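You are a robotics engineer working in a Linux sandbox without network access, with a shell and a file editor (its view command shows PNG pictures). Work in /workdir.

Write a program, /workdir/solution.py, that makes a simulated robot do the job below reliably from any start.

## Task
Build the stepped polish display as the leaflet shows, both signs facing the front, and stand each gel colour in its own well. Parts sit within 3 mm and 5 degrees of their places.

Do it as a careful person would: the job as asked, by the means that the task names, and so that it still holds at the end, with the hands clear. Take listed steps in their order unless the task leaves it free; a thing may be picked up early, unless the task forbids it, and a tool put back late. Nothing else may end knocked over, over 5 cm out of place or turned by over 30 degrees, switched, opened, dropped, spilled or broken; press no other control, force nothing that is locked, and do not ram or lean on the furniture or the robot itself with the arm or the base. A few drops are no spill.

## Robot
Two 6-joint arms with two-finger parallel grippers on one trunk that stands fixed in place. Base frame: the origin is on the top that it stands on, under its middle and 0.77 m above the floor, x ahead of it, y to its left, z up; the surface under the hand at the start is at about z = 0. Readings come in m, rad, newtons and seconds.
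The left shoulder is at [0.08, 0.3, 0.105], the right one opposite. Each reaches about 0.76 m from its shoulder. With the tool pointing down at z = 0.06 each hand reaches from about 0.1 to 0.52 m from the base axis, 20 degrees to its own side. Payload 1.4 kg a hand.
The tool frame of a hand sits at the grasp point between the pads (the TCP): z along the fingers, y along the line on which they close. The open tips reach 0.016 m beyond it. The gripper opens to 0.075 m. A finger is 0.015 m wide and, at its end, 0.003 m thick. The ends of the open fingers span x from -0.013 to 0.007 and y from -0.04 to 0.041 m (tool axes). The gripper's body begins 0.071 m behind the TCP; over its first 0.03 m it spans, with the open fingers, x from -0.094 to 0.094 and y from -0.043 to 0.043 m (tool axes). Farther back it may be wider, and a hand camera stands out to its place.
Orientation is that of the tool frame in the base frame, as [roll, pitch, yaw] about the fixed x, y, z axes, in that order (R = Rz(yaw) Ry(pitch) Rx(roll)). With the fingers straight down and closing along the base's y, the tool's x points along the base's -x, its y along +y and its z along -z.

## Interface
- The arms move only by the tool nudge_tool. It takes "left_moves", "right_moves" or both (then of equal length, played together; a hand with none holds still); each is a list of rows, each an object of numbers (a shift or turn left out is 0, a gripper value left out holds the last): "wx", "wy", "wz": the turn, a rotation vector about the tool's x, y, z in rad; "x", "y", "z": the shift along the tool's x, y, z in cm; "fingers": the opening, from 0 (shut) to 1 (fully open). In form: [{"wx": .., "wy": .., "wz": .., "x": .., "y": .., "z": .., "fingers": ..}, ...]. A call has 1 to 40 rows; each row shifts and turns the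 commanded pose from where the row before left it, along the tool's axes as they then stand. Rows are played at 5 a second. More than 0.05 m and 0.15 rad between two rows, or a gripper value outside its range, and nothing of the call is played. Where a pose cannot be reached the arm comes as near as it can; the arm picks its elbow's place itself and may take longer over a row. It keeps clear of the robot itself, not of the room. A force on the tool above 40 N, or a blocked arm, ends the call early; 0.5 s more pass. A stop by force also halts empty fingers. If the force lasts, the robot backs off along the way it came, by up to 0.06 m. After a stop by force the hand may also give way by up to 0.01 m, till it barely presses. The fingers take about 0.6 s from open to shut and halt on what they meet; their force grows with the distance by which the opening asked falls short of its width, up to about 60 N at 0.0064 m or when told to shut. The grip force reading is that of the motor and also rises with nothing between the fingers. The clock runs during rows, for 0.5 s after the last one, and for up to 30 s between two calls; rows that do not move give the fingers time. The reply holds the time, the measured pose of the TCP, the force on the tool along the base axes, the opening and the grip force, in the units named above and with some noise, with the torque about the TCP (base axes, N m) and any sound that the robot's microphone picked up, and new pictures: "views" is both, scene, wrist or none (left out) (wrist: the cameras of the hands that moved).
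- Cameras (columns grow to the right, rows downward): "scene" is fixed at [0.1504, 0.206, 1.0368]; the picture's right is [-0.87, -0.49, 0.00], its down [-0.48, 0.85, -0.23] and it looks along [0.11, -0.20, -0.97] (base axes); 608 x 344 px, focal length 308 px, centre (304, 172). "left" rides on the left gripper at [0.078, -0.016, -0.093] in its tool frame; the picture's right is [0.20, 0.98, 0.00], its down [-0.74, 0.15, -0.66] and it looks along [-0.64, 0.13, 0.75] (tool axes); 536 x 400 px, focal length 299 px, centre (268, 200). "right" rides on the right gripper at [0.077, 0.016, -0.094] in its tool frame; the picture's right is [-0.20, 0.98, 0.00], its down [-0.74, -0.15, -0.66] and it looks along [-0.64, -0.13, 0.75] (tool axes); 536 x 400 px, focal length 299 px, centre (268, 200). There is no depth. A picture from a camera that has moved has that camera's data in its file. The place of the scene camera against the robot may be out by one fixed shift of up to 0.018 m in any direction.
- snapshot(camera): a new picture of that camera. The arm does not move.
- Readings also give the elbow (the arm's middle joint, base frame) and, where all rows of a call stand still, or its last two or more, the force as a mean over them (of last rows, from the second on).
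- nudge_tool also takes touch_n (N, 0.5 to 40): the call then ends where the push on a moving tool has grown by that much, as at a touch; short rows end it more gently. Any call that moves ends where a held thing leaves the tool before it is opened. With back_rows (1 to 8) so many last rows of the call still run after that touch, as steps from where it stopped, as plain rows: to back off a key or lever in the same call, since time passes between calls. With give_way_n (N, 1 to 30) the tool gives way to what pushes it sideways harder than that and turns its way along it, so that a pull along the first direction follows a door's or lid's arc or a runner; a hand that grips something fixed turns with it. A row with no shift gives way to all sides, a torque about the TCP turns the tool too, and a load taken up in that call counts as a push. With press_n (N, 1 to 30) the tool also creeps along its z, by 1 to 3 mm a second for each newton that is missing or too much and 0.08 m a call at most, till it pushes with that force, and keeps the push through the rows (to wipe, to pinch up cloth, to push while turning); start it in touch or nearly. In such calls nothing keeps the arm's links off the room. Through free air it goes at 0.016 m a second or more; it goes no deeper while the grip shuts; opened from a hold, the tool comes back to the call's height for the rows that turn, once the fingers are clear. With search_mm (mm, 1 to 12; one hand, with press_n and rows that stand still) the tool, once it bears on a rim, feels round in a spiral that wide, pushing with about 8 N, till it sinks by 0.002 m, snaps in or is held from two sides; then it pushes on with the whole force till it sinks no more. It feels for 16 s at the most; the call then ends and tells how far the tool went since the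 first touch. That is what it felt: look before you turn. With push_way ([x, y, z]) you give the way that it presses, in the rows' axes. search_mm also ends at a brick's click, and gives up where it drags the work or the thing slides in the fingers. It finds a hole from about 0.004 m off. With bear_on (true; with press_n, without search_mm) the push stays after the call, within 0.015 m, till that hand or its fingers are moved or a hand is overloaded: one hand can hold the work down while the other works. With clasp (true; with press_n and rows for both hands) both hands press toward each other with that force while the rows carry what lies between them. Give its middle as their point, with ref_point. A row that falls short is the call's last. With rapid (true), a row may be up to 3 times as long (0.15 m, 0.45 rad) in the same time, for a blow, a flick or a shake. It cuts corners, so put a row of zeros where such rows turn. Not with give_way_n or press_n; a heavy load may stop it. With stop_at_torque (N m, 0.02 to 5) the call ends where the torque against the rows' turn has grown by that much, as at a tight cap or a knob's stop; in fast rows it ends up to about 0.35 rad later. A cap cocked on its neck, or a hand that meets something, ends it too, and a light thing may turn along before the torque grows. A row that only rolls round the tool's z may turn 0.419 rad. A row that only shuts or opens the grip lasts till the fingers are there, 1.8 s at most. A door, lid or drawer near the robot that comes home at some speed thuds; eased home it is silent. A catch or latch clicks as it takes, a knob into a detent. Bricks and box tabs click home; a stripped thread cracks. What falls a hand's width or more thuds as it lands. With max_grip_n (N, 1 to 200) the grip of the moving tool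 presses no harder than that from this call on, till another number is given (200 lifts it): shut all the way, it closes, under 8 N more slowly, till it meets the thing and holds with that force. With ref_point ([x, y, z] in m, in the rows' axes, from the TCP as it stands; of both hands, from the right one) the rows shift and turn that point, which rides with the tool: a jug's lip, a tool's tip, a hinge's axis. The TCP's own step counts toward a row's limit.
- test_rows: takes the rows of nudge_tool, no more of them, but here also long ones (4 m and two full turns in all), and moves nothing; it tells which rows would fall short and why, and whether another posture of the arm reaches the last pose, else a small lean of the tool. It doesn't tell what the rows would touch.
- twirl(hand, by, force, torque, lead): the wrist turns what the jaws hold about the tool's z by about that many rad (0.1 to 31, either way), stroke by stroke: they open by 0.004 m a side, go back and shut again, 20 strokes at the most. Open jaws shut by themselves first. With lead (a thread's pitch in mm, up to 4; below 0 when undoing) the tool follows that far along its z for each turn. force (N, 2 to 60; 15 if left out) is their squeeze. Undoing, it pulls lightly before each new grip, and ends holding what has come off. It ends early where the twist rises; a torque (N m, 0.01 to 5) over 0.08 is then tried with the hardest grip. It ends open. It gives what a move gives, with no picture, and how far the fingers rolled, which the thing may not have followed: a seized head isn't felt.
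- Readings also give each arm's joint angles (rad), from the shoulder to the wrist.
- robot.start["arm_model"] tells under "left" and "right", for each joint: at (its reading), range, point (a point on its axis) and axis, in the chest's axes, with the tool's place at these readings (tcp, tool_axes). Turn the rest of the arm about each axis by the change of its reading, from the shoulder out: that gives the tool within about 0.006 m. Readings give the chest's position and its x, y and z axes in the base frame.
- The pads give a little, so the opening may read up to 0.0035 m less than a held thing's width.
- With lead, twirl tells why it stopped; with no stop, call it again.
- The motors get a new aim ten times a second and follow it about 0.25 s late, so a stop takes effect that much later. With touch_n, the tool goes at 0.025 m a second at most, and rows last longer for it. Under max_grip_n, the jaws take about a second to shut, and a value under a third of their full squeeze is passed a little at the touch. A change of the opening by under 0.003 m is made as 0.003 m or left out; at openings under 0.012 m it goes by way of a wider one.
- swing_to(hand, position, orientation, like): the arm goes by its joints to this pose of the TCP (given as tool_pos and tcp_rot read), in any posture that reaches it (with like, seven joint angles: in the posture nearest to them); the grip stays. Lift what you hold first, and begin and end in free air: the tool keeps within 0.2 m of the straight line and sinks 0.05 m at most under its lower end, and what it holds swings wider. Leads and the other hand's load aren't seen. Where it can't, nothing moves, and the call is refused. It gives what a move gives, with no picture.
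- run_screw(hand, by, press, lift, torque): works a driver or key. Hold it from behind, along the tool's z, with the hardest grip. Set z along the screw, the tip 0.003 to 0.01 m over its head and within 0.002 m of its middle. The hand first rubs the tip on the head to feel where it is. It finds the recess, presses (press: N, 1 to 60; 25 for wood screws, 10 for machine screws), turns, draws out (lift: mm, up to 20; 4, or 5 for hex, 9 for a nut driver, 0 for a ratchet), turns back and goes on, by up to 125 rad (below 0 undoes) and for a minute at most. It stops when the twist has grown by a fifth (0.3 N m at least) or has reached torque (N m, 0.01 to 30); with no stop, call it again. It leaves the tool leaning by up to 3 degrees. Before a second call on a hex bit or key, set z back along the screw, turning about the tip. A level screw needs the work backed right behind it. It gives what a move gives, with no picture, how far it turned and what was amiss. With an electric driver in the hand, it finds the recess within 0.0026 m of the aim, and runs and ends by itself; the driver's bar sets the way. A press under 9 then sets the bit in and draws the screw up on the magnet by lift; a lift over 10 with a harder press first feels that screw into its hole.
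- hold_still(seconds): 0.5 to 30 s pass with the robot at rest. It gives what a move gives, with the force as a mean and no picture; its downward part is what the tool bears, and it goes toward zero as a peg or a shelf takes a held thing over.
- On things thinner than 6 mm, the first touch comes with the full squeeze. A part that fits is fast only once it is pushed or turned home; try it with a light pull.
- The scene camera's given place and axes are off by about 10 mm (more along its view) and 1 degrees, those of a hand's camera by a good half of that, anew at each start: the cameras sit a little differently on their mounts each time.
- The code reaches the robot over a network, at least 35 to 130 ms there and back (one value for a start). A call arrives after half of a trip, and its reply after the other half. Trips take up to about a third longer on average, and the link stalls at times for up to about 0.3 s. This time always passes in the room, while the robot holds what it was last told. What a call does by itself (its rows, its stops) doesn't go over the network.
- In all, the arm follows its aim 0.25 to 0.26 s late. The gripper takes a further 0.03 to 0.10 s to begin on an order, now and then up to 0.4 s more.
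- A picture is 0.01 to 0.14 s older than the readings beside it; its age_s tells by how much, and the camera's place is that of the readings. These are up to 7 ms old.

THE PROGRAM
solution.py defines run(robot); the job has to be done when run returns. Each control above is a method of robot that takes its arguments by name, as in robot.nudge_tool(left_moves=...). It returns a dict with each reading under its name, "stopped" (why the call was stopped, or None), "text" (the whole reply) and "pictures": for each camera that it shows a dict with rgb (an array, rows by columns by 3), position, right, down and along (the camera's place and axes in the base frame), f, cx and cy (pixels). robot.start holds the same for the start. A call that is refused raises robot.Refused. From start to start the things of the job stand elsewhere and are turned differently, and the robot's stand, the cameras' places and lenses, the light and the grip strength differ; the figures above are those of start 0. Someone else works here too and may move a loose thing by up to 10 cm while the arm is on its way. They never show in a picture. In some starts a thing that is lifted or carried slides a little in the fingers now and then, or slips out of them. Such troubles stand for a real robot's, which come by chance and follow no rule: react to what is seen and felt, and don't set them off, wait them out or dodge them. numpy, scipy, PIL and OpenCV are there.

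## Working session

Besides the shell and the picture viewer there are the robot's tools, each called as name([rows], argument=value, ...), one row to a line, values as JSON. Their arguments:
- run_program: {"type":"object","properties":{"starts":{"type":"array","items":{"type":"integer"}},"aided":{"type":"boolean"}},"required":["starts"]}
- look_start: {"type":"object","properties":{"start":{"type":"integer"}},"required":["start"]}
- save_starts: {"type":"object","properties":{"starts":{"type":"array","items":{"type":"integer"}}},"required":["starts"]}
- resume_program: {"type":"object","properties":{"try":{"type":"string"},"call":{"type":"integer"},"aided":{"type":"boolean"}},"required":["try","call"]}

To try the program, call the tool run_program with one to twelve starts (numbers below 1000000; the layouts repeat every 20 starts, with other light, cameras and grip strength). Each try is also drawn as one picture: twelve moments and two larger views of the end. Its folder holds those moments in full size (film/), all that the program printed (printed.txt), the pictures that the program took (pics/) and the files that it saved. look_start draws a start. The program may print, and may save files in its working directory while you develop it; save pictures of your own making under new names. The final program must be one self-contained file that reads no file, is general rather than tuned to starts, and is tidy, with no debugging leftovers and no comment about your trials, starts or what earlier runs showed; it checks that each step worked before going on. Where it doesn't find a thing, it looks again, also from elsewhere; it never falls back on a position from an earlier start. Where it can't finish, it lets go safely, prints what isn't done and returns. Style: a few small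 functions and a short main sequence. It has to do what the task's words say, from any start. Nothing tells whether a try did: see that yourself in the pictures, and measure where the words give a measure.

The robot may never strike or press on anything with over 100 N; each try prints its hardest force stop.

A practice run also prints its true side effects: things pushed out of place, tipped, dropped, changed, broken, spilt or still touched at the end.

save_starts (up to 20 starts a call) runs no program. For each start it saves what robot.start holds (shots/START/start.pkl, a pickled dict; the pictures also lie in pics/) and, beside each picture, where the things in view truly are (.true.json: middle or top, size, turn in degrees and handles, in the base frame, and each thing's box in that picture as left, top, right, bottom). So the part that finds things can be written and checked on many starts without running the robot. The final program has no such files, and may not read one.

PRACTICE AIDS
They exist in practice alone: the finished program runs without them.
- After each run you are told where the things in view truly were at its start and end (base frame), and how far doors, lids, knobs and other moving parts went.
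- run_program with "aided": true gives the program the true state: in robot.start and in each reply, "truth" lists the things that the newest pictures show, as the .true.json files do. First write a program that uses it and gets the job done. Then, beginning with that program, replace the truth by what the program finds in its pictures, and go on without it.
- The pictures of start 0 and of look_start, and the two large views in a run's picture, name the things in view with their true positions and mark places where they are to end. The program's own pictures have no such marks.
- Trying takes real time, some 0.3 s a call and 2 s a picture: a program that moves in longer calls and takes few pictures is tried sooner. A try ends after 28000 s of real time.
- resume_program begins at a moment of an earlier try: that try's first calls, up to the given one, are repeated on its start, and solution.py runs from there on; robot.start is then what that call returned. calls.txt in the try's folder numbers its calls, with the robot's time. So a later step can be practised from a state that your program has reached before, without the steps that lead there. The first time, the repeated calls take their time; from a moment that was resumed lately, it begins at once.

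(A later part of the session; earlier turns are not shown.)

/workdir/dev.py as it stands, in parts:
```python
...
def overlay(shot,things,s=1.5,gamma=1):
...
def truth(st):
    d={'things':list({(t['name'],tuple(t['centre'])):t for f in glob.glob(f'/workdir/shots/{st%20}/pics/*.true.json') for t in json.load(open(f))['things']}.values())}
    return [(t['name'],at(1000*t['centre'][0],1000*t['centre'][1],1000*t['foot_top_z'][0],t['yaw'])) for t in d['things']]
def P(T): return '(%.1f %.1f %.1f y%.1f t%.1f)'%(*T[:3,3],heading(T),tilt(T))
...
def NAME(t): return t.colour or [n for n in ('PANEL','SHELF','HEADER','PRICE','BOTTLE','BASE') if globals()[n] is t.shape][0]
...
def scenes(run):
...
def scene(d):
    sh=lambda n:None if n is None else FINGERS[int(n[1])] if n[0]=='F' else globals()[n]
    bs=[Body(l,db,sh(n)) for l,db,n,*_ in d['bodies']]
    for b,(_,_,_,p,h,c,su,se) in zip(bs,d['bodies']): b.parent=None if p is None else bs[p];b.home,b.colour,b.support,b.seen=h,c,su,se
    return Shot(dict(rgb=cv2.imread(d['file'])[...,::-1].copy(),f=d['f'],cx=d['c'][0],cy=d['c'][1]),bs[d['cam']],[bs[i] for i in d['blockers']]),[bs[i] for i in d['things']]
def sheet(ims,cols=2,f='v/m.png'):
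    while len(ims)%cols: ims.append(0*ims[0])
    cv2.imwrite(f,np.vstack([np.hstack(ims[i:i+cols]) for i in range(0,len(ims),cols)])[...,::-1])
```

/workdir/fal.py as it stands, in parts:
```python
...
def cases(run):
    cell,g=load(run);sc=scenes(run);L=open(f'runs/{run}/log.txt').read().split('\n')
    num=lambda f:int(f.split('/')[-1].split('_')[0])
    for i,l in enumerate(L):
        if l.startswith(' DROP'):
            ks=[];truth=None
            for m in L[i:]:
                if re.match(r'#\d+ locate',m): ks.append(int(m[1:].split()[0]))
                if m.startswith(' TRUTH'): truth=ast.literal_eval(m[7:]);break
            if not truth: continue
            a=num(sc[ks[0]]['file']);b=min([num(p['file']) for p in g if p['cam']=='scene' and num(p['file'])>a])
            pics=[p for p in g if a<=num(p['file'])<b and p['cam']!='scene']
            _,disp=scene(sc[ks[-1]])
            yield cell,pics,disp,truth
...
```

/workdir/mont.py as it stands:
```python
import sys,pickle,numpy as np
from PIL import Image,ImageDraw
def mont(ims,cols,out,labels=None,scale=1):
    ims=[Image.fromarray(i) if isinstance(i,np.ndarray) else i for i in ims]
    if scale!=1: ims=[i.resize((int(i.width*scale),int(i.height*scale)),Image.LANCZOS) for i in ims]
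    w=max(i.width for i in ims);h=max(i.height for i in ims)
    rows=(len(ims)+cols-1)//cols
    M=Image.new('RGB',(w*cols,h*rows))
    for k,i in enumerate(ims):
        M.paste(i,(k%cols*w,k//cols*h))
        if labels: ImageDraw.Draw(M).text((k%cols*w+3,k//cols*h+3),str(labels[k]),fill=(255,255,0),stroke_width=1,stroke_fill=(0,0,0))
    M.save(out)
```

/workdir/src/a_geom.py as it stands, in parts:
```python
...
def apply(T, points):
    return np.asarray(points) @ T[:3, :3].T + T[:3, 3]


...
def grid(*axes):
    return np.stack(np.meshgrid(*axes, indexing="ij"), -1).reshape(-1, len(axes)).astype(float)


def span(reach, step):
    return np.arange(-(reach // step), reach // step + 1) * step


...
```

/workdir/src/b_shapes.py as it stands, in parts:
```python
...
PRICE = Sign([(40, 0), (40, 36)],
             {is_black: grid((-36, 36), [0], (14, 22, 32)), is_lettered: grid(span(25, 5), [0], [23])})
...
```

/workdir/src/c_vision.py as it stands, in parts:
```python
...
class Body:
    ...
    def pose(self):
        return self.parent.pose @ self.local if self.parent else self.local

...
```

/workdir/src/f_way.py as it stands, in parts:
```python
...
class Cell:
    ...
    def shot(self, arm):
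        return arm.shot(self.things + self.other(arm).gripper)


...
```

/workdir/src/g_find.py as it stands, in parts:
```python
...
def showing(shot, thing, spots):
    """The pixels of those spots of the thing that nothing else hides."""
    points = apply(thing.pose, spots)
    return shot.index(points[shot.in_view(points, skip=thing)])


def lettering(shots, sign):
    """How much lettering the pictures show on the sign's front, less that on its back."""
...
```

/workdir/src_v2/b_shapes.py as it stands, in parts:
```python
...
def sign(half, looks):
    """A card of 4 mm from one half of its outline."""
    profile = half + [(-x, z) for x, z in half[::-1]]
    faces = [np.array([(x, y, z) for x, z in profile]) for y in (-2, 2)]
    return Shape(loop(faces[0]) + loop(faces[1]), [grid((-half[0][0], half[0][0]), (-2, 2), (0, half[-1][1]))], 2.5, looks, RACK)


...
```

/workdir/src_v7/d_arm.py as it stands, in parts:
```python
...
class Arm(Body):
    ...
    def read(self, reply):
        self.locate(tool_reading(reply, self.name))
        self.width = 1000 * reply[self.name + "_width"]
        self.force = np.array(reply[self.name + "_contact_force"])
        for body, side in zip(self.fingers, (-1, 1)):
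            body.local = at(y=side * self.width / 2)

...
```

```bash
cd /workdir; cat src/i_*.py src/j_*.py; cat dbg.py build.sh empty.py
```

```text
# ---------------------------------------------------------------- the base

SURVEY = ((205, 125, 165, 48, 12), (190, 140, 125, 45, 26), (220, 70, 130, 5, 5),
          (171, 45, 150, 81, 19), (290, 125, 125, 105, 0), (270, 70, 150, 155, -32))


def survey(cell):
    """Look at the middle of the table with both hands; gives the base and the free lane it lies in."""
    arms, views = cell.arms, []
    for arm in arms:
        park(cell, arm)
    for arm in arms:
        for view in SURVEY:
            arm.travel(mirrored(arm, *view))
            views.append((arm, arm.picture()))
        park(cell, arm)
        calibrate_camera(arm, [picture for owner, picture in views if owner is arm])
    resting = [arm.reading for arm in arms]
    base = calibrate(views)
    lane = None if base is None else free_lane(views, base[1, 3])
    for arm, reading in zip(arms, resting):
        arm.locate(reading)
    if base is None:
        raise Failed("the base was not found")
    for arm in arms:
        arm.doubt = spread(1.5, .35)
    cell.base, cell.lane = Body(base, LYING, BASE), lane


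def locate_base(cell):
    """Look for the base, with all that stands on it, from above."""
    base, mates = cell.base, cell.display
    for shot in (cell.shot(arm) for arm in cell.arms for _ in viewpoints(cell, arm, MIDDLE_VIEWS)):
        was = base.local
        for guess in [was] + [level(thing.pose) for thing in find_base(shot, LYING)[:3]]:
            base.local = guess
            align(shot, base, mates)
            fit([shot], mates)
            LOG('locate', P(base.pose), base.support, base.seen, support(mates), shots=[shot], things=mates)
            if support(mates) > .75 and sum(mate.seen for mate in mates) > 200:
                return
        base.local = was
    raise Failed("the base was not found")


def free_lane(views, middle):
    """The right and left limits of the bare wood between the trays."""
    across, wood = np.arange(-300, 300, 2.), []
    points = grid(across, np.arange(220, 400, 6), [4])[:, [1, 0, 2]]
    for arm, picture in views:
        shot = arm.recall(picture)
        r, g, b = shot.image[shot.index(points)].T
        wood.append(np.where(shot.in_view(points), np.where((r > 1.15 * b) & (g > b), 1, -1), 0))
    taken = across[(np.sum(wood, 0).reshape(len(across), -1) < 0).mean(1) > .3]
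    return max([-300, *taken[taken < middle - 80]]), min([300, *taken[taken > middle + 80]])


def rim_grasps():
    """One finger in a long slot and one outside the base."""
    for side, y, facing, lean in itertools.product((-1, 1), (8, -45, 60), (90, -90), (0, 15)):
        yield tool(side * 109.25, y, 25, facing, lean), .02 * lean + .004 * abs(y - 8)


def plan_stroke(cell, start, goal, pivot):
    """The arm, grasp and way that bring the base nearest to its goal in one go."""
    turn = wrap(heading(goal) - heading(start))
    turns = [turn + 90 * k for k in sorted(range(-4, 5), key=lambda k: abs(wrap(90 * k))) if abs(turn + 90 * k) < 215]
    for turn in turns:
        way, options = [start, up(55) @ start], []
        if abs(turn) > 12:
            way += [at(*pivot, 55, heading(start) + share * turn) for share in np.linspace(0, 1, 7)]
        way += [at(*goal[:2, 3], height, heading(start) + turn) for height in (55, 0)]
        for arm, (grasp, cost) in itertools.product(cell.arms, rim_grasps()):
            poses = [T @ grasp for T in way[1:2] + way]
            options.append((cost + rate(arm, poses, 26, cell.loose), arm, poses, (arm, grasp, way)))
        plan = choose(cell, options)
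        if plan:
            return plan
    raise Failed("the base cannot be reached")


def turn_base(cell):
    """Set the base down between the trays with its front to the robot."""
    base, lane = cell.base, cell.lane
    goal = at(255, np.clip(np.clip(np.mean(lane), -40, 30), lane[0] + 130, lane[1] - 130), 0, -90)
    pivot = 255, max(lane[0] + 166, np.mean(lane))
    for _ in range(5):
        if norm(offset(base.pose, goal) / spread(10, 4)) < 1:
            base.doubt = spread((2, 2, 0), (0, 0, .7))
            return
        arm, grasp, way = plan_stroke(cell, base.pose, goal, pivot)
        reach_for(cell, arm, base, grasp, 25.5)
        take(arm, base, grasp, 21.5, 25.5)
        for start, end in zip(way[:-2], way[1:-1]):
            count = int(norm(offset(start, end) / spread(25, 16))) + 1
            for k in range(1, count + 1):
                arm.slide(moved(start, offset(start, end) * k / count) @ grasp)
                arm.learn(1)
        arm.lead = np.zeros(6)
        arm.slide(way[-1] @ grasp, 5)
        let_go(arm, 25.5, LYING)
        base.local = at(*base.pose[:2, 3], 0, heading(base.pose))
        arm.slide(up(50) @ arm.pose, 10)
        if hone([cell.shot(arm)], base, 12) < .7:
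            raise Failed("the base is not where it was put")
    raise Failed("the base did not come to its place")


# ---------------------------------------------------------------- the job

ROWS = "front shelf", "middle shelf", "back shelf"
SIDES = "left side panel", "right side panel"
LEAFLET = (  # stage by stage, each part's name, kind, place on the base, and the parts that carry it
    [(name, PANELS, at(x, 8, 6), ()) for name, x in zip(SIDES, (-95, 95))],
    [(name, SHELVES, at(0, y + 8, z + 6), SIDES) for name, (y, z) in zip(ROWS, STEPS)],
    [("header sign", HEADERS, at(0, 77, 141), SIDES), ("price sign", PRICES, at(0, -87, 6), ())],
    [(name, BOTTLES, at(x, STEPS[row][0] + 8, STEPS[row][1] + 10), (ROWS[row],))
     for name, (row, x) in zip(COLOURS, itertools.product((2, 1, 0), WELLS))])
ASKEW = spread(2.5, 2.5)
FRONT_VIEWS = tool(0, -20, 205, 90, 35), tool(-75, -75, 150, 50, 25), tool(75, -75, 150, 130, 25)


def seat_of(cell, kind, home, carriers):
    """A place on the base, shifted with the parts that carry it."""
    shifts = []
    for part in (cell.built[name] for name in carriers):
        point = apply(inv(part.home), home[:3, 3] + [0, 0, kind.depth])
        point[0] *= part.shape is SHELF
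        shifts.append(apply(part.local, point) - apply(part.home, point))
    return cell.base.pose @ pose(np.mean(shifts or [np.zeros(3)], 0)) @ home


def view_display(cell, view):
    """A shot from this place over the base, with the display fitted to it."""
    shot = view_from(cell, [cell.base.pose @ at(y=-back) @ view for back in (0, 20, 40)], 20)
    align(shot, cell.base, cell.display)
    fit([shot], cell.display)
    LOG('view', [round(t.support, 2) for t in cell.display], shots=[shot], things=cell.display)
    return shot


def sits(shot, part, kind):
    """Whether the shot shows this part in its place."""
    if part.seen > 30 and part.support < .8:
        stray = part.double(part.parent, ASKEW)
        if hone([shot], stray, 10, (1, -1, 2, -2)) > max(part.support + .15, kind.trust):
            part.local, part.support = stray.local, stray.support
    eye = apply(inv(part.parent.pose), shot.camera.pose[:3, 3])
    seen, wanted = (apply(T, part.shape.corners) - eye for T in (part.local, part.home))
    misfit = (norm(np.cross(seen, wanted), axis=1) / norm(seen, axis=1)).max()  # across the line of sight
    LOG('  sits', NAME(part), part.support, part.seen, misfit, offset(part.home, part.local) / spread(1, 1))
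    return part.seen > 30 and part.support > kind.trust and misfit < 3.5


def confirm(cell, steps, *first):
    """See that these parts are in their places; one that no view shows there counts as loose again."""
    shots, doubtful = [], {name: kind for name, kind, *_ in steps}
    for shot in itertools.chain(first, (view_display(cell, view) for view in FRONT_VIEWS)):
        shots.append(shot.fix_to(cell.base))
        doubtful = {name: kind for name, kind in doubtful.items() if not sits(shot, cell.built[name], kind)}
        if not doubtful:
            return
        restore({cell.built[name]: cell.built[name].home for name in doubtful})
    for name, kind in doubtful.items():
        part = cell.built.pop(name)
        part.attach(cell.base, ASKEW)
        if hone(shots, part, 12, (1, -1, 2, -2)) < kind.trust:
            part.attach(None, kind.loose)
        LOG('astray', P(part.pose), part.support, part.seen, shots=shots[:3], things=[part])
        cell.loose.append(part)
    raise Failed(f"the {name} does not sit in its place")


def build(cell, name, kind, home, carriers):
    """Fetch a part, put it in its place, and see that it stays there."""
    seat = functools.partial(seat_of, cell, kind, home, carriers)
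    LOG('=====', name)
    arm = next((arm for arm in cell.arms if arm.load), None)
    arm = arm or fetch(cell, kind, find(cell, kind, name if kind is BOTTLES else None), seat())
    part = arm.load
    place(cell, arm, kind, seat)
    part.attach(cell.base, kind.snug, home)
    cell.loose.remove(part)
    cell.built[name] = part
    shot = cell.shot(arm)
    align(shot, cell.base, cell.display)
    fit([shot], cell.display)
    LOG('free', shots=[shot], things=cell.display)
    confirm(cell, [(name, kind)], shot)


def complete(cell, stage):
    for step in stage:
        if step[0] not in cell.built:
            build(cell, *step)
    confirm(cell, stage)


def withdraw(cell, arm):
    """Lift the hand out of where it was working, and note if its load is gone."""
    if arm.load and arm.width < arm.grasped[1] - 2:
        cell.loose = [thing for thing in cell.loose if thing is not arm.load]
        arm.load.attach(None, LYING)
        arm.load = None
        arm.grip(arm.grasped[2])
    for rise in (20, 20):
        if rate(arm, [up(rise) @ arm.pose], arm.width, []) < np.inf:
            arm.slide(up(rise) @ arm.pose, 6)
    park(cell, arm)


def recover(cell):
    """After a mishap, get the hands clear and look at everything afresh."""
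    for arm in cell.arms:
        withdraw(cell, arm)
    if cell.base:
        if cell.base.parent is None:
            locate_base(cell)
        for arm in cell.arms[::-1]:
            if not arm.load:
                take_stock(cell, arm)
        cell.loose = [thing for thing in cell.loose if thing.shape is not SHELF or thing.parent or thing.support > .7]
        if cell.lacks(SHELVES):
            find_fallen(cell)


def persist(cell, action, *arguments):
    """Do a step, and try again while it goes wrong no more than six times without progress."""
    setbacks = []
    while True:
        try:
            if setbacks:
                recover(cell)
            return action(cell, *arguments)
        except Failed as trouble:
            LOG('FAILED', action.__name__, trouble)
            setbacks.append(len(cell.built))
            if setbacks.count(setbacks[-1]) > 6:
                raise


def put_back(cell, arm):
    """Return the hand's load to where it was taken from."""
    place, _, opening = arm.grasped
    go(cell, arm, up(40) @ place)
    arm.settle(up(16) @ place, .6, 3)
    arm.slide(place, 3)
    let_go(arm, opening, LYING)


def finish(cell):
    """Leave both hands empty and clear of the work."""
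    for arm in cell.arms:
        with contextlib.suppress(Failed, arm.robot.Refused):
            if arm.load:
                withdraw(cell, arm)
            if arm.load:
                put_back(cell, arm)
            withdraw(cell, arm)


def run(robot):
    cell = Cell(robot)
    try:
        persist(cell, survey)
        for arm in cell.arms[::-1]:
            persist(cell, take_stock, arm)
        persist(cell, turn_base)
        for stage in LEAFLET:
            persist(cell, complete, stage)
        print("The display is finished.")
    except (Failed, Missing, robot.Refused) as trouble:
        missing = [name for stage in LEAFLET for name, *_ in stage if name not in cell.built]
        print(f"Stopped, because {trouble}. Not done:", ", ".join(missing) or "the last check")
    finish(cell)

import pickle,os,json,glob
np.set_printoptions(precision=2,suppress=True,linewidth=200,legacy='1.25')
def P(T): return '(%.1f %.1f %.1f y%.1f t%.1f)'%(*T[:3,3],heading(T),tilt(T))
_n=[0]
def _overlay(shot,things,s=1.5):
    im=cv2.resize(shot.rgb.astype(np.uint8),None,fx=s,fy=s,interpolation=cv2.INTER_CUBIC).copy()
    for t in things:
        r=shot.edges(t)
        if not len(r):continue
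        px,n=shot.trace(t.pose,r);m=shot.match(t.pose,r,2);ok=(m[2]>.1)&(abs(((m[0]-px)*n).sum(1))<.9)
        for u,o in zip(px,ok): cv2.circle(im,tuple(int(v) for v in np.round(((u+.5)*s-.5)*16)),10,(0,255,0) if o else (255,0,0),-1,cv2.LINE_AA,4)
    return im
def LOG(*a,shots=(),things=()):
    tag=''
    if shots:
        _n[0]+=1;tag='#%d'%_n[0]
        _dump(_n[0],a,shots[0],things)
        cv2.imwrite('o%03d.jpg'%_n[0],np.hstack([_overlay(s,things) for s in shots])[...,::-1],[cv2.IMWRITE_JPEG_QUALITY,92])
    with open('log.txt','a') as f: print(tag,*[round(x,2) if isinstance(x,float) else x for x in a],file=f)
def truths(robot_start_no):
    d={(t['name'],tuple(t['centre'])):t for f in glob.glob(f'/workdir/shots/{robot_start_no%20}/pics/*.true.json') for t in json.load(open(f))['things']}
    return [(t['name'],at(1000*t['centre'][0],1000*t['centre'][1],1000*t['foot_top_z'][0],t['yaw'])) for t in d.values()]
def which(base):
    return min(range(20),key=lambda s:norm(offset(dict(truths(s))['display base'],base)/spread(1,1)))
PECKS=[];CHOSE={}
def NAME(t): return t.colour or [n for n in ('PANEL','SHELF','HEADER','PRICE','BOTTLE','BASE') if globals()[n] is t.shape][0]

def _sname(shape):
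    for n in ('PANEL','SHELF','HEADER','PRICE','BOTTLE','BASE','WRIST','CAMERA'):
        if globals()[n] is shape: return n
    return 'F%d'%FINGERS.index(shape)
def _dump(k,a,shot,things):
    bodies=list(dict.fromkeys(b for t in [shot.camera,*shot.blockers,*things] for b in t.chain()))
    ix=lambda b:None if b is None else bodies.index(b)
    d=dict(k=k,text=str(a[0]),sum=int(shot.rgb.sum()),f=shot.focal,c=shot.centre+.5,cam=ix(shot.camera),blockers=[ix(b) for b in shot.blockers],things=[ix(b) for b in things],
        bodies=[(b.local,b.doubt,b.shape and _sname(b.shape),ix(b.parent),b.home,b.colour,b.support,b.seen) for b in bodies])
    with open('scenes.pkl','ab') as f: pickle.dump(d,f)

def _hues(m,names):
    i,j=linear_sum_assignment(m);c=m[i,j].sum();out=[]
    for a,b in zip(i,j):
        n=m.copy();n[a,b]=1e3;p,q=linear_sum_assignment(n)
        out.append('%s %.2f/%.2f%s'%(names[b],m[a,b],min(n[p,q].sum()-c,9),'' if m[a].argmin()==b else '!'+names[m[a].argmin()]))
    return ' '.join(out)
#!/bin/bash
cat src/*.py dbg.py $1 > solution.py
cat >> solution.py <<'F'

_run=run
def run(robot):
    import traceback
    try: _run(robot)
    except BaseException as e: LOG('CRASH',traceback.format_exc()[-900:]);print('CRASH',str(e)[:100])
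F
python3 -c "exec(open('solution.py').read())"
```

```bash
cd /workdir; sed -n 1,110p runs/049_start41/log.txt | cut -c1-170
```

```text
 calibration [0.84 1.   0.86 0.97 2.7  0.61 0.77 1.06 0.95 1.43]
 hues orange 0.00/1.54 yellow 0.01/1.87 pink 0.02/1.10 white 0.01/1.10 teal 0.09/1.79 brown 0.03/0.87 black 0.02/1.41 purple 0.01/1.15 red 0.08/0.87 blue 0.03/1.15 green 
#1 found 
   PANEL (220.3 -476.9 4.0 y-74.7 t0.0) 0.62 
   PANEL (233.6 -524.9 3.9 y-74.8 t0.0) 0.62 
   orange (362.2 -248.1 3.7 y0.0 t0.0) 0.74 
   yellow (249.2 -311.3 4.2 y0.0 t0.0) 0.73 
   pink (306.8 -308.2 4.0 y0.0 t0.0) 0.73 
   white (246.7 -253.0 4.3 y0.0 t0.0) 0.70 
   teal (189.3 -255.6 4.1 y0.0 t0.0) 0.68 
   brown (191.3 -313.0 4.3 y0.0 t0.0) 0.66 
   black (305.4 -250.2 3.6 y0.0 t0.0) 0.65 
   purple (365.2 -306.1 3.6 y0.0 t0.0) 0.65 
   red (193.6 -371.2 4.0 y0.0 t0.0) 0.65 
   blue (251.7 -369.2 4.0 y0.0 t0.0) 0.64 
   green (359.6 -375.7 3.9 y0.0 t0.0) 0.60 
   grey (309.2 -366.0 4.1 y0.0 t0.0) 0.59 
   HEADER (238.1 -575.8 4.0 y-164.9 t1.1) 0.54
#2 found 
   SHELF (321.0 252.7 12.0 y92.1 t0.0) 0.93 
   SHELF (247.7 252.6 12.0 y90.7 t0.0) 0.88 
   SHELF (175.1 254.1 12.0 y92.7 t0.0) 0.81 
   PRICE (380.1 258.2 3.9 y-88.5 t0.2) 0.64
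 chose left -2.32 (364.2 -32.0 25.0 y90.0 t165.0)
#3 reach (222.4 -36.6 0.0 y84.6 t0.0) 0.99 223
#4 reach (223.0 -36.5 0.0 y84.6 t0.0) 0.98 210
   over [ -3.14   0.19 -13.62   0.04  -0.17   0.01]
   down [ 0.03  0.44 -0.25  0.04 -0.17  0.01]
 take 21.4 [ 0.25  0.43 -0.18  0.02 -0.05 -0.1 ]
 chose right -2.32 (263.0 69.2 25.0 y180.0 t165.0)
#5 reach (255.2 -32.7 0.0 y0.2 t0.0) 0.97 257
#6 reach (255.3 -32.5 0.0 y0.2 t0.0) 0.96 234
   over [ -3.4    0.75 -14.12  -0.02   0.25  -0.08]
   down [-0.48 -0.29 -0.46  0.01  0.07  0.02]
 take 21.4 [-0.41 -0.61 -0.6   0.07  0.08  0.02]
 ===== left side panel
 chose right -1.03 (207.7 -480.3 41.9 y-164.7 t150.0)
#7 reach (222.1 -477.5 4.0 y-74.3 t0.4) 0.77 179
#8 reach (221.9 -478.7 4.0 y-74.7 t0.1) 0.93 161
   over [ -6.72   0.41 -12.6   -0.14   0.05  -0.09]
   down [-0.83 -0.66 -1.27  0.15 -0.05 -0.1 ]
 take 5.3 [-1.11 -0.73 -1.11  0.13 -0.05 -0.15]
#9 held 0.7 136 [ 0.62 -0.12  0.63  0.02 -0.45 -0.1 ]
 chose right -2.74 (251.1 54.8 44.9 y-179.9 t149.5)
#10 held 0.78 142 [ 1.28 -0.04  0.21  0.07 -0.82 -0.03]
#11 align [1.0, 0.79]
    is [ 2.83 -4.63 27.65 -2.76 -0.64  0.12]
#12 held 0.84 147 [ 0.82 -0.02  0.22  0.06 -0.39 -0.05]
#13 align [1.0, 0.85]
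    is [ 0.08 -4.59 20.51 -3.26 -0.4   0.03]
     peck 1 10 [-1.08 -2.75 -3.44] [ 0. -3.] [-0.6  1.1  0.7]
     peck -1 10 [-0.68  6.93 -2.73] [-1.09  3.5 ] [0.4 1.8 1.6]
   push [-0.04 10.53  6.9 ] [-1.04 10.56  4.1 ] [-0.6  0.2  3. ]
   push [-0.17 10.52  7.11] [-1.24 10.56  3.7 ] [0.8 0.6 4.4]
   push [-0.22 10.54  6.9 ] [-1.23 10.58  3.62] [-0.5 -1.   4. ]
   push [ 0.02 10.91  7.28] [-0.8  10.94  3.96] [-1.1 -1.4  5. ]
#14 held 0.83 150 [-0.1  -0.04 -0.08  0.01 -0.08  0.03]
#15 align [1.0, 0.85]
    is [ 2.69  2.2  25.03 -0.15 -0.42 -0.06]
#16 held 0.82 152 [ 0.1   0.01  0.03  0.02 -0.07  0.01]
#17 align [1.0, 0.84]
    is [-0.71 -4.4  20.05 -2.43 -0.13  0.3 ]
     peck 1 10 [ 0.64 -3.45 -2.99] [ 0.01 -3.  ] [-0.7  0.6 -0.4]
     peck -1 10 [-1.03  5.71 -1.14] [0.62 3.5 ] [0.3 2.1 1.3]
#18 held 0.86 111 [ 0.61 -0.02  0.13 -0.04 -0.27 -0.02]
#19 align [1.0, 0.86]
       seen [-0.8   6.11 -1.65]
     peck -1 10 [ 0.16  3.87 -1.56] [0.22 3.5 ] [0.8 0.8 0. ]
   push [0.46 7.01 6.48] [-0.05  7.03  3.94] [-0.6 -1.3  1.7]
   push [0.47 7.53 6.19] [-0.2   7.55  3.64] [-0.1 -1.1  5. ]
   push [0.01 7.06 6.13] [-0.39  7.08  3.42] [ 0.1 -1.5  4.4]
   push [-0.31  6.85  6.14] [-0.59  6.87  3.57] [-0.7 -2.6  3.3]
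#20 held 0.87 150 [-0.04 -0.02  0.01  0.01 -0.16  0.02]
#21 align [1.0, 0.89]
    is [ 0.79  0.31 27.79 -0.25 -0.47  0.01]
#22 held 0.86 153 [ 0.01  0.01 -0.01  0.02 -0.08  0.03]
#23 align [1.0, 0.88]
    is [-1.13 -5.27 21.41 -2.68 -0.02  0.25]
     peck 1 10 [-1.35 -2.16 -2.5 ] [ 0.01 -3.  ] [ 0.1  1.  -0.1]
     peck -1 10 [-2.86  2.64  3.89] [-1.36  3.5 ] [0.9 0.4 4.5]
 FAILED complete it did not go in
#24 locate (253.6 -40.4 0.0 y-89.9 t0.0) 0.99 636 0.99
#25 found 
   SHELF (321.1 252.8 12.0 y92.2 t0.0) 0.93 
   SHELF (247.9 253.6 12.0 y90.7 t0.0) 0.89 
   SHELF (175.3 254.2 12.0 y92.7 t0.0) 0.82 
   PRICE (380.1 258.3 3.9 y-88.4 t0.1) 0.65
 ===== left side panel
 chose right -2.74 (252.7 54.3 44.7 y-179.9 t147.1)
#26 held 0.82 153 [ 0.79 -0.04  0.21 -0.06 -0.36  0.03]
#27 align [1.0, 0.85]
    is [ 6.67 -4.25 26.65 -1.11 -1.29  0.27]
#28 held 0.88 152 [ 0.17  0.03  0.01  0.04 -0.14 -0.02]
#29 align [0.99, 0.89]
    is [ 0.09 -4.35 18.87 -3.11 -0.44  0.07]
     peck 1 10 [-0.11 -2.74 -1.93] [ 0. -3.] [ 0.4  1.1 -0.2]
     peck -1 10 [0.22 2.49 5.  ] [-0.11  3.5 ] [0.7 0.5 4.5]
#30 held 0.82 152 [ 0.13 -0.02  0.05 -0.05 -0.09  0.04]
#31 align [1.0, 0.82]
    is [ 1.75  1.3  27.22 -0.73  0.05 -0.12]
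#32 held 0.85 152 [ 0.07  0.    0.03  0.02 -0.11 -0.  ]
#33 align [1.0, 0.88]
    is [-1.35 -4.32 22.65 -2.74  0.16  0.36]
     peck 1 10 [-0.41 -3.07 -2.96] [ 0. -3.] [-0.2  0.3  0. ]
     peck -1 10 [-0.76  4.98 -2.17] [-0.42  3.5 ] [0.8 0.  1.7]
   push [0.22 8.38 6.73] [-0.73  8.4   4.43] [-0.3 -0.8  3.5]
   push [0.22 8.38 6.63] [-0.72  8.4   4.33] [-0.4  0.   5.2]
   push [-0.54  7.92  6.65] [-1.23  7.95  4.04] [-0.6 -0.6  4.9]
   push [-0.65  7.95  6.66] [-1.15  7.97  4.02] [-0.7 -2.3  5.3]
#34 held 0.84 153 [-0.01 -0.03 -0.05 -0.05 -0.01  0.  ]
```

```bash
cd /workdir; grep -n -A45 '===== price' runs/049_start44/log.txt | cut -c1-170; grep -n 'PRICE' runs/049_start44/log.txt | head
```

```text
272: ===== price sign
273- chose left -3.0 (396.1 288.0 103.7 y-178.0 t155.0)
274-#82 read (432.7 290.7 3.7 y-88.1 t1.6) 0.98 119 -0.14
275- chose left 4.58 (433.6 290.7 35.7 y-88.1 t178.4)
276-#83 reach (428.4 290.6 3.8 y92.1 t1.5) 0.9 70
277-#84 reach (429.2 290.7 3.8 y92.0 t1.4) 0.91 70
278-   over [ -0.92   0.3  -16.85   0.29  -0.16  -0.04]
279-   down [ 0.42 -1.07 -0.2   0.19  0.13  0.07]
280- take 3.0 [ 0.32 -0.91  1.25  0.42  0.12  0.07]
281-#85 held 0.43 49 [-0.68 -0.01  0.    0.06 -0.   -0.04]
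282- chose left -1.68 (164.0 4.9 36.8 y89.8 t179.9)
283-#86 held 0.94 48 [-0.13 -0.2   0.    0.06 -0.   -0.13]
284-#87 align [0.56, 0.0, 0.45, 0.97, 0.95, 0.93, 0.0, 0.98]
285-    is [-7.65 -9.26 30.48  0.22 -0.56  0.36]
286-   sound [ 1.34 -0.45 -1.87] [-0.2 -0.8  5.9]
287-#88 held 0.94 48 [ 0.85  0.1   0.    0.02 -0.    0.06]
288-#89 align [0.95, 0.0, 0.25, 0.96, 0.96, 0.54, 0.0, 0.94]
289-    is [-1.93 -2.75 19.08  0.08  3.99 -0.29]
290-     peck 1 10 [-2.26  0.95 -0.2 ] [-4. -0.] [-0.1 -0.8  3.2]
291-#90 held 0.94 48 [ 0.05  0.01  0.    0.07 -0.    0.01]
292-#91 align [0.76, 0.0, 0.25, 0.93, 0.9, 0.71, 0.0, 0.94]
293-       seen [-1.77  1.88 -0.17]
294-     peck 1 10 [-3.44 -0.19 -0.04] [-4.09  0.28] [ 0.4 -2.   2.7]
295-     peck 1 10 [-3.88  0.34 -0.28] [-3.98 -0.59] [ 0.1 -0.9  3.9]
296-#92 held 0.92 48 [ 0.   -0.01  0.    0.04 -0.   -0.01]
297-#93 align [0.88, 0.0, 0.25, 0.93, 0.87, 0.71, 0.0, 0.92]
298-       seen [-3.34  1.56 -0.15]
299-     peck 1 10 [-4.06  0.77 -0.2 ] [-3.87  0.57] [ 0.4 -1.   2.2]
300-     peck 1 10 [-4.47  0.1  -0.33] [-4.25 -0.15] [-0.6  1.6  2.1]
301-#94 held 0.98 48 [-0.04  0.01  0.    0.02 -0.    0.01]
302-#95 align [0.84, 0.0, 0.25, 0.94, 0.82, 0.68, 0.0, 0.98]
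303-       seen [-2.91  1.56 -0.11]
304-     peck 1 10 [-3.89 -0.1  -0.46] [-3.76 -0.51] [ 1.1 -1.3  3.1]
305-     peck 1 10 [-3.64  1.32 -0.38] [-4.08  0.99] [0.6 0.6 2.5]
306-#96 held 0.96 48 [ 0.05  0.01 -0.   -0.    0.    0.01]
307-#97 align [0.83, 0.0, 0.25, 0.95, 0.88, 0.67, 0.0, 0.96]
308-       seen [-1.91  1.8  -0.07]
309-     peck 1 10 [-4.33 -0.12  0.15] [-4.15 -0.99] [ 0.7 -0.4  2.7]
310-     peck 1 10 [-4.18  0.27  0.11] [-3.67  0.41] [0.2 0.  2.5]
311-#98 held 0.98 48 [-0.03 -0.01  0.    0.01 -0.    0.  ]
312-#99 align [0.9, 0.0, 0.25, 0.93, 0.96, 0.32, 0.0, 0.98]
313-       seen [-3.32  1.8  -0.21]
314-     peck 1 10 [-4.83  0.73 -0.12] [-4.35  0.48] [ 0.5 -0.2  3.7]
315-     peck 1 10 [-4.6  -0.65 -3.04] [-3.83 -1.21] [ 0.7 -1.1 -0.6]
316-     peck -1 10 [-0.1  -0.23 -3.88] [ 3.5  -0.64] [ 0.   0.  -0.3]
317-   push [-0.14  0.38 -0.09] [-0.14  0.27  0.05] [ 0.1 -0.5  0.7]
23:   PRICE (431.7 289.2 3.7 y-88.1 t1.1) 0.53
82:   PRICE (431.0 289.3 3.7 y-88.0 t0.1) 0.53
319:   sits PRICE 0.94 70 0.37 [ 0.02 -0.06  0.01  0.48  0.01  0.01]
323:   sits PRICE 0.0 0 0.0 [0. 0. 0. 0. 0. 0.]
326:   sits PRICE 0.9 124 0.57 [ 0.14 -0.21  0.02  0.38  0.04 -0.15]
```

```bash
cd /workdir; cat mo.py; python3 mo.py 049_start44 82 83 84 85; cat dev.py | head -60
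```

```text
import sys,cv2,numpy as np
run=sys.argv[1];ims=[cv2.imread(f'runs/{run}/o{int(k):03d}.jpg') for k in sys.argv[2:]]
ims=[cv2.putText(im,k,(8,28),0,1,(0,255,255),2) for im,k in zip(ims,sys.argv[2:])]
cols=2 if len(ims)<=4 else 3
if len(ims)>4: ims=[cv2.resize(i,None,fx=.667,fy=.667,interpolation=cv2.INTER_AREA) for i in ims]
while len(ims)%cols: ims.append(0*ims[0])
cv2.imwrite('v/m.png',np.vstack([np.hstack(ims[i:i+cols]) for i in range(0,len(ims),cols)]))
import glob,pickle,time,json,sys
for f in sorted(glob.glob('/workdir/src/*.py')): exec(compile(open(f).read(),f,'exec'))
from mont import mont
np.set_printoptions(precision=2,suppress=True,linewidth=200)
def overlay(shot,things,s=1.5,gamma=1):
    im=cv2.resize((255*(shot.rgb/255)**gamma).astype(np.uint8),None,fx=s,fy=s,interpolation=cv2.INTER_CUBIC).copy()
    for t in things:
        r=shot.edges(t)
        if not len(r):continue
        px,n=shot.trace(t.pose,r);m=shot.match(t.pose,r,2);ok=(m[2]>.1)&(abs(((m[0]-px)*n).sum(1))<.9)
        for u,o in zip(px,ok): cv2.circle(im,tuple(np.round(((u+.5)*s-.5)*16).astype(int)),10,(0,255,0) if o else (255,0,0),-1,cv2.LINE_AA,4)
    return im

class R: pass
def truth(st):
    d={'things':list({(t['name'],tuple(t['centre'])):t for f in glob.glob(f'/workdir/shots/{st%20}/pics/*.true.json') for t in json.load(open(f))['things']}.values())}
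    return [(t['name'],at(1000*t['centre'][0],1000*t['centre'][1],1000*t['foot_top_z'][0],t['yaw'])) for t in d['things']]
def P(T): return '(%.1f %.1f %.1f y%.1f t%.1f)'%(*T[:3,3],heading(T),tilt(T))
def load_cal(run,st,sel=None):
    import os
    start,log=pickle.load(open(f'/workdir/runs/{run:03d}_start{st}/log.pkl','rb'))
    r=R();r.start=start;arms=[Arm(r,n) for n in ('left','right')];f=f'/workdir/runs/{run:03d}_start{st}/cal.pkl'
    if not os.path.exists(f):
        sel=sel or [0,1,3,8,12,14]
        for a in arms: calibrate_camera(a,[log[a.name][k] for k in sel])
        base,who=calibrate([(a,log[a.name][k]) for a in arms for k in sel])
        pickle.dump((base,[(a.errors,a.camera.local) for a in arms]),open(f,'wb'))
    base,c=pickle.load(open(f,'rb'))
    for a,(e,cam) in zip(arms,c): a.adopt(e);a.camera.local=cam
    return arms,log,base
def LOG(*a,**k): pass
def NAME(t): return t.colour or [n for n in ('PANEL','SHELF','HEADER','PRICE','BOTTLE','BASE') if globals()[n] is t.shape][0]
def pics_of(run):
    out=[]
    for f in sorted(glob.glob(f'/workdir/runs/{run}/pics/*.png'),key=lambda f:int(f.split('/')[-1].split('_')[0])):
        d=json.load(open(f[:-4]+'.json'));d['rgb']=cv2.imread(f)[...,::-1].copy();d['file']=f;out.append(d)
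    return out
def pic_for(run,pics,k):
    o=cv2.resize(cv2.imread(f'/workdir/runs/{run}/o{k:03d}.jpg')[...,::-1],(67,50),interpolation=cv2.INTER_AREA).astype(float)
    for p in pics:
        if 'small' not in p: p['small']=cv2.resize(p['rgb'],(67,50),interpolation=cv2.INTER_AREA).astype(float)
    return min(pics,key=lambda p:abs(p['small']-o).mean())

def scenes(run):
    import os
    out={};f=open(f'/workdir/runs/{run}/scenes.pkl','rb');ixf=f'/workdir/runs/{run}/sums.pkl'
    if not os.path.exists(ixf): pickle.dump({int(cv2.imread(p).sum()):p for p in glob.glob(f'/workdir/runs/{run}/pics/*.png')},open(ixf,'wb'))
    sums=pickle.load(open(ixf,'rb'))
    while True:
        try: d=pickle.load(f)
        except EOFError: return out
        d['file']=sums.get(d['sum']);out[d['k']]=d
def scene(d):
    sh=lambda n:None if n is None else FINGERS[int(n[1])] if n[0]=='F' else globals()[n]
    bs=[Body(l,db,sh(n)) for l,db,n,*_ in d['bodies']]
    for b,(_,_,_,p,h,c,su,se) in zip(bs,d['bodies']): b.parent=None if p is None else bs[p];b.home,b.colour,b.support,b.seen=h,c,su,se
    return Shot(dict(rgb=cv2.imread(d['file'])[...,::-1].copy(),f=d['f'],cx=d['c'][0],cy=d['c'][1]),bs[d['cam']],[bs[i] for i in d['blockers']]),[bs[i] for i in d['things']]
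def sheet(ims,cols=2,f='v/m.png'):
    while len(ims)%cols: ims.append(0*ims[0])
    cv2.imwrite(f,np.vstack([np.hstack(ims[i:i+cols]) for i in range(0,len(ims),cols)])[...,::-1])
```

View /workdir/v/m.png

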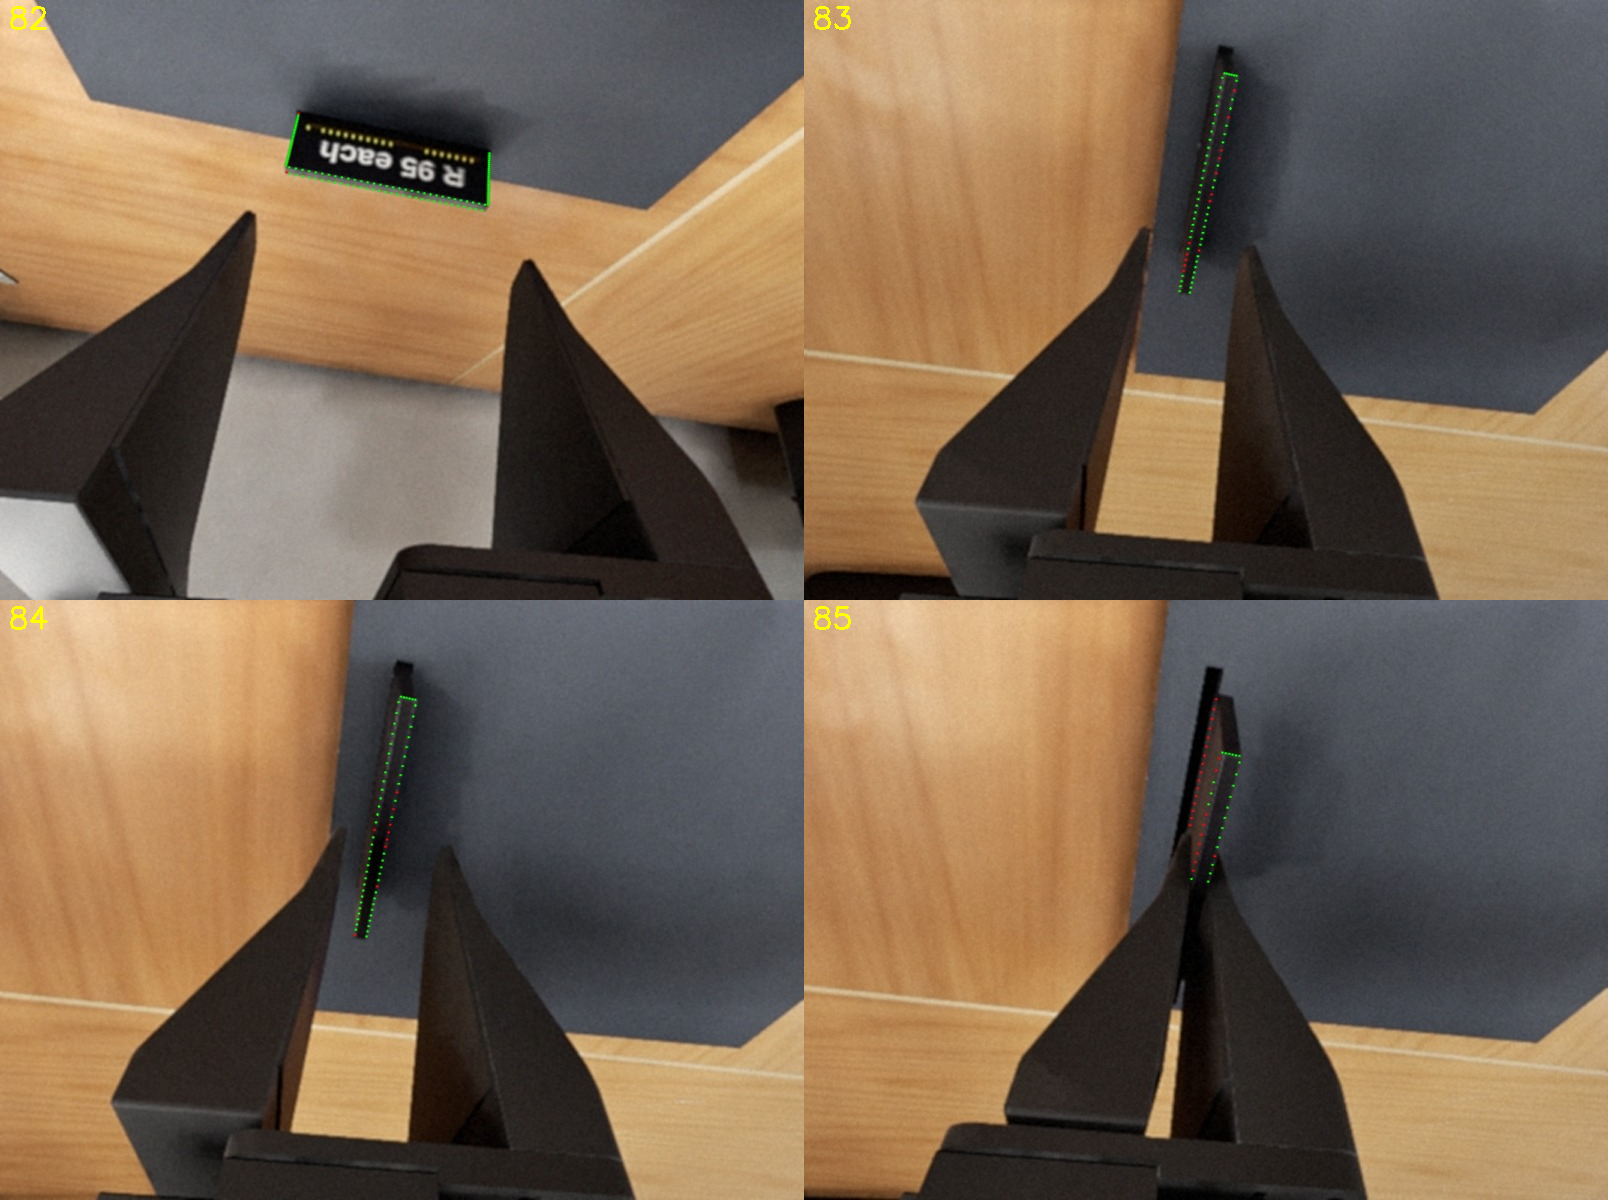

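```bash
cd /workdir; cat > rd.py <<'F'
from dev import *
import os
rows=[];ims=[]
for run in sorted(os.listdir('runs')):
    if not os.path.exists(f'runs/{run}/scenes.pkl') or int(run[:3])<36: continue
    log=open(f'runs/{run}/log.txt').read()
    if ' read ' not in log: continue
    S=scenes(run)
    for k,d in S.items():
        if d['text']=='read' and d['file']:
            shot,(t,)=scene(d)
            eye=apply(inv(t.pose),shot.camera.pose[:3,3])
            w,zs=(30,np.arange(14,33,1.5)) if t.shape is PRICE else (60,np.arange(14,42,1.5))
            spots=grid(span(w,1.5),[2*np.sign(eye[1])],zs)
            g=shot.image[showing(shot,t,spots)][:,1]
            lo,hi=np.percentile(g,(20,92))
            rows.append((run,k,NAME(t),round(t.support,2),len(g),round(lo),round(hi),round((hi+10)/(lo+10),2),round(lettering([shot],t)*-np.sign(eye[1]),1)))
pickle.dump(rows,open('rd.pkl','wb'))
for n in('PRICE','HEADER'):
    r=sorted([x for x in rows if x[2]==n],key=lambda x:x[7])
    print(n,len(r));print(' '.join('%.2f/%.1f'%(x[7],x[8]) for x in r))
F
OMP_NUM_THREADS=1 timeout 550 python3 rd.py
```

```text
PRICE 41
5.08/0.0 5.17/0.0 5.17/0.0 5.89/0.0 6.71/0.0 6.74/0.0 7.55/1.3 7.97/2.0 8.14/3.3 8.17/0.6 8.52/2.0 8.58/-0.1 8.59/1.2 8.70/2.7 8.72/4.1 8.88/1.9 9.02/5.6 9.11/5.4 9.12/4.0 9.13/4.8 9.13/4.2 9.19/4.8 9.22/2.8 9.24/2.8 9.24/2.0 9.35/4.1 9.37/5.5 9.39/4.8 9.54/4.0 9.69/5.5 9.73/5.8 9.78/4.1 9.79/3.4 9.87/5.6 9.90/2.7 9.99/5.6 10.00/6.3 10.02/5.6 10.18/4.7 10.42/4.7 10.42/3.4
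HEADER 44
9.42/1.9 9.49/2.5 9.57/3.2 9.66/3.2 9.85/5.5 9.87/3.2 9.90/4.7 9.90/5.4 9.91/1.9 9.95/1.2 9.98/1.9 10.01/5.4 10.03/3.9 10.06/3.4 10.07/3.8 10.13/4.9 10.13/4.7 10.14/4.2 10.14/5.3 10.15/4.7 10.20/5.5 10.21/5.5 10.24/4.8 10.24/3.4 10.28/5.2 10.31/4.1 10.32/2.6 10.33/3.3 10.35/4.0 10.36/5.4 10.39/4.1 10.49/4.6 10.54/5.2 10.54/5.6 10.55/5.2 10.59/5.4 10.65/5.3 10.78/4.6 10.79/5.3 10.81/4.9 10.93/4.7 11.01/5.4 11.04/5.4 11.05/4.8
```

```bash
cd /workdir; python3 mo.py 049_start41 13 18 19 23; cp v/m.png v/m2.png
```

```text
(no output)
```

View /workdir/v/m2.png

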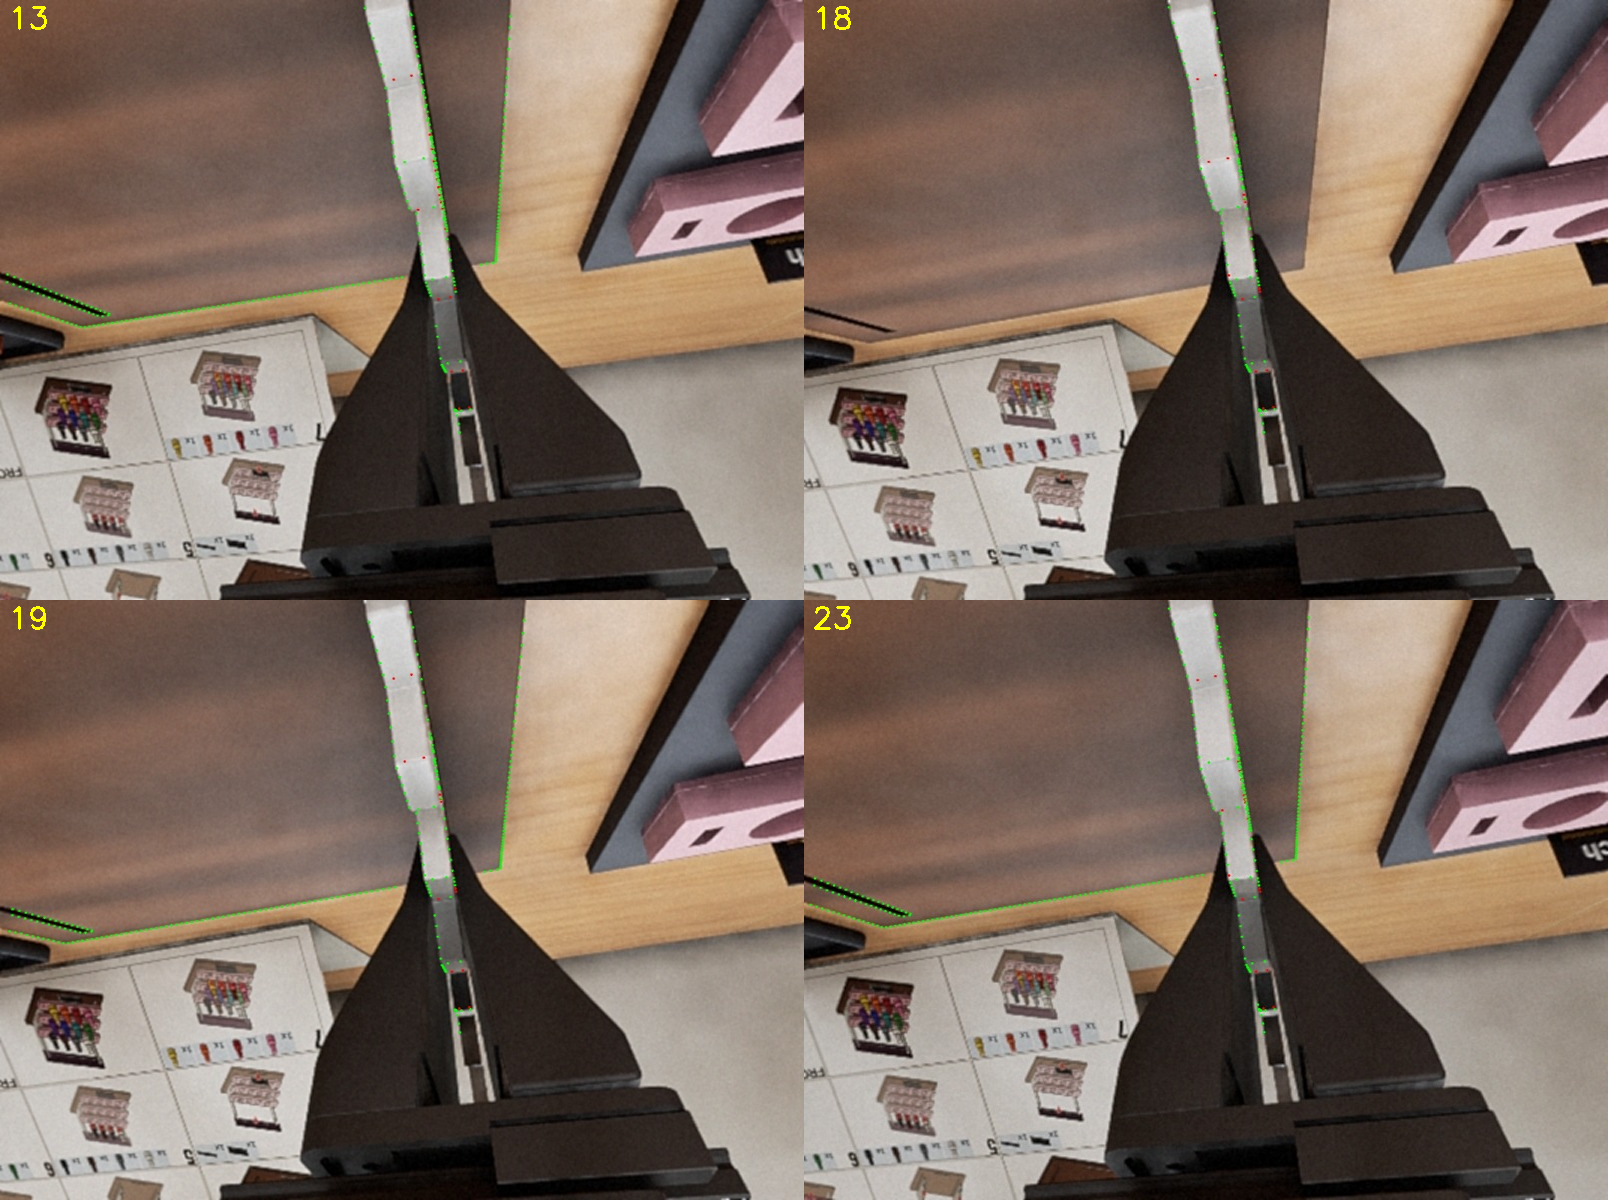

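```bash
cd /workdir; python3 - <<'F'
from dev import *
for n,T in truth(41):
    if 'panel' in n: print(n,P(T))
S=scenes('049_start41')
ims=[]
for k in (7,8,9,10):
    shot,th=scene(S[k]);im=overlay(shot,th,2.5)
    ims.append(im[:800,350:1000])
sheet(ims,4)
F
```

```text
side panel (233.0 -524.0 4.0 y-75.0 t0.0)
side panel (220.0 -476.0 4.0 y-75.0 t0.0)
```

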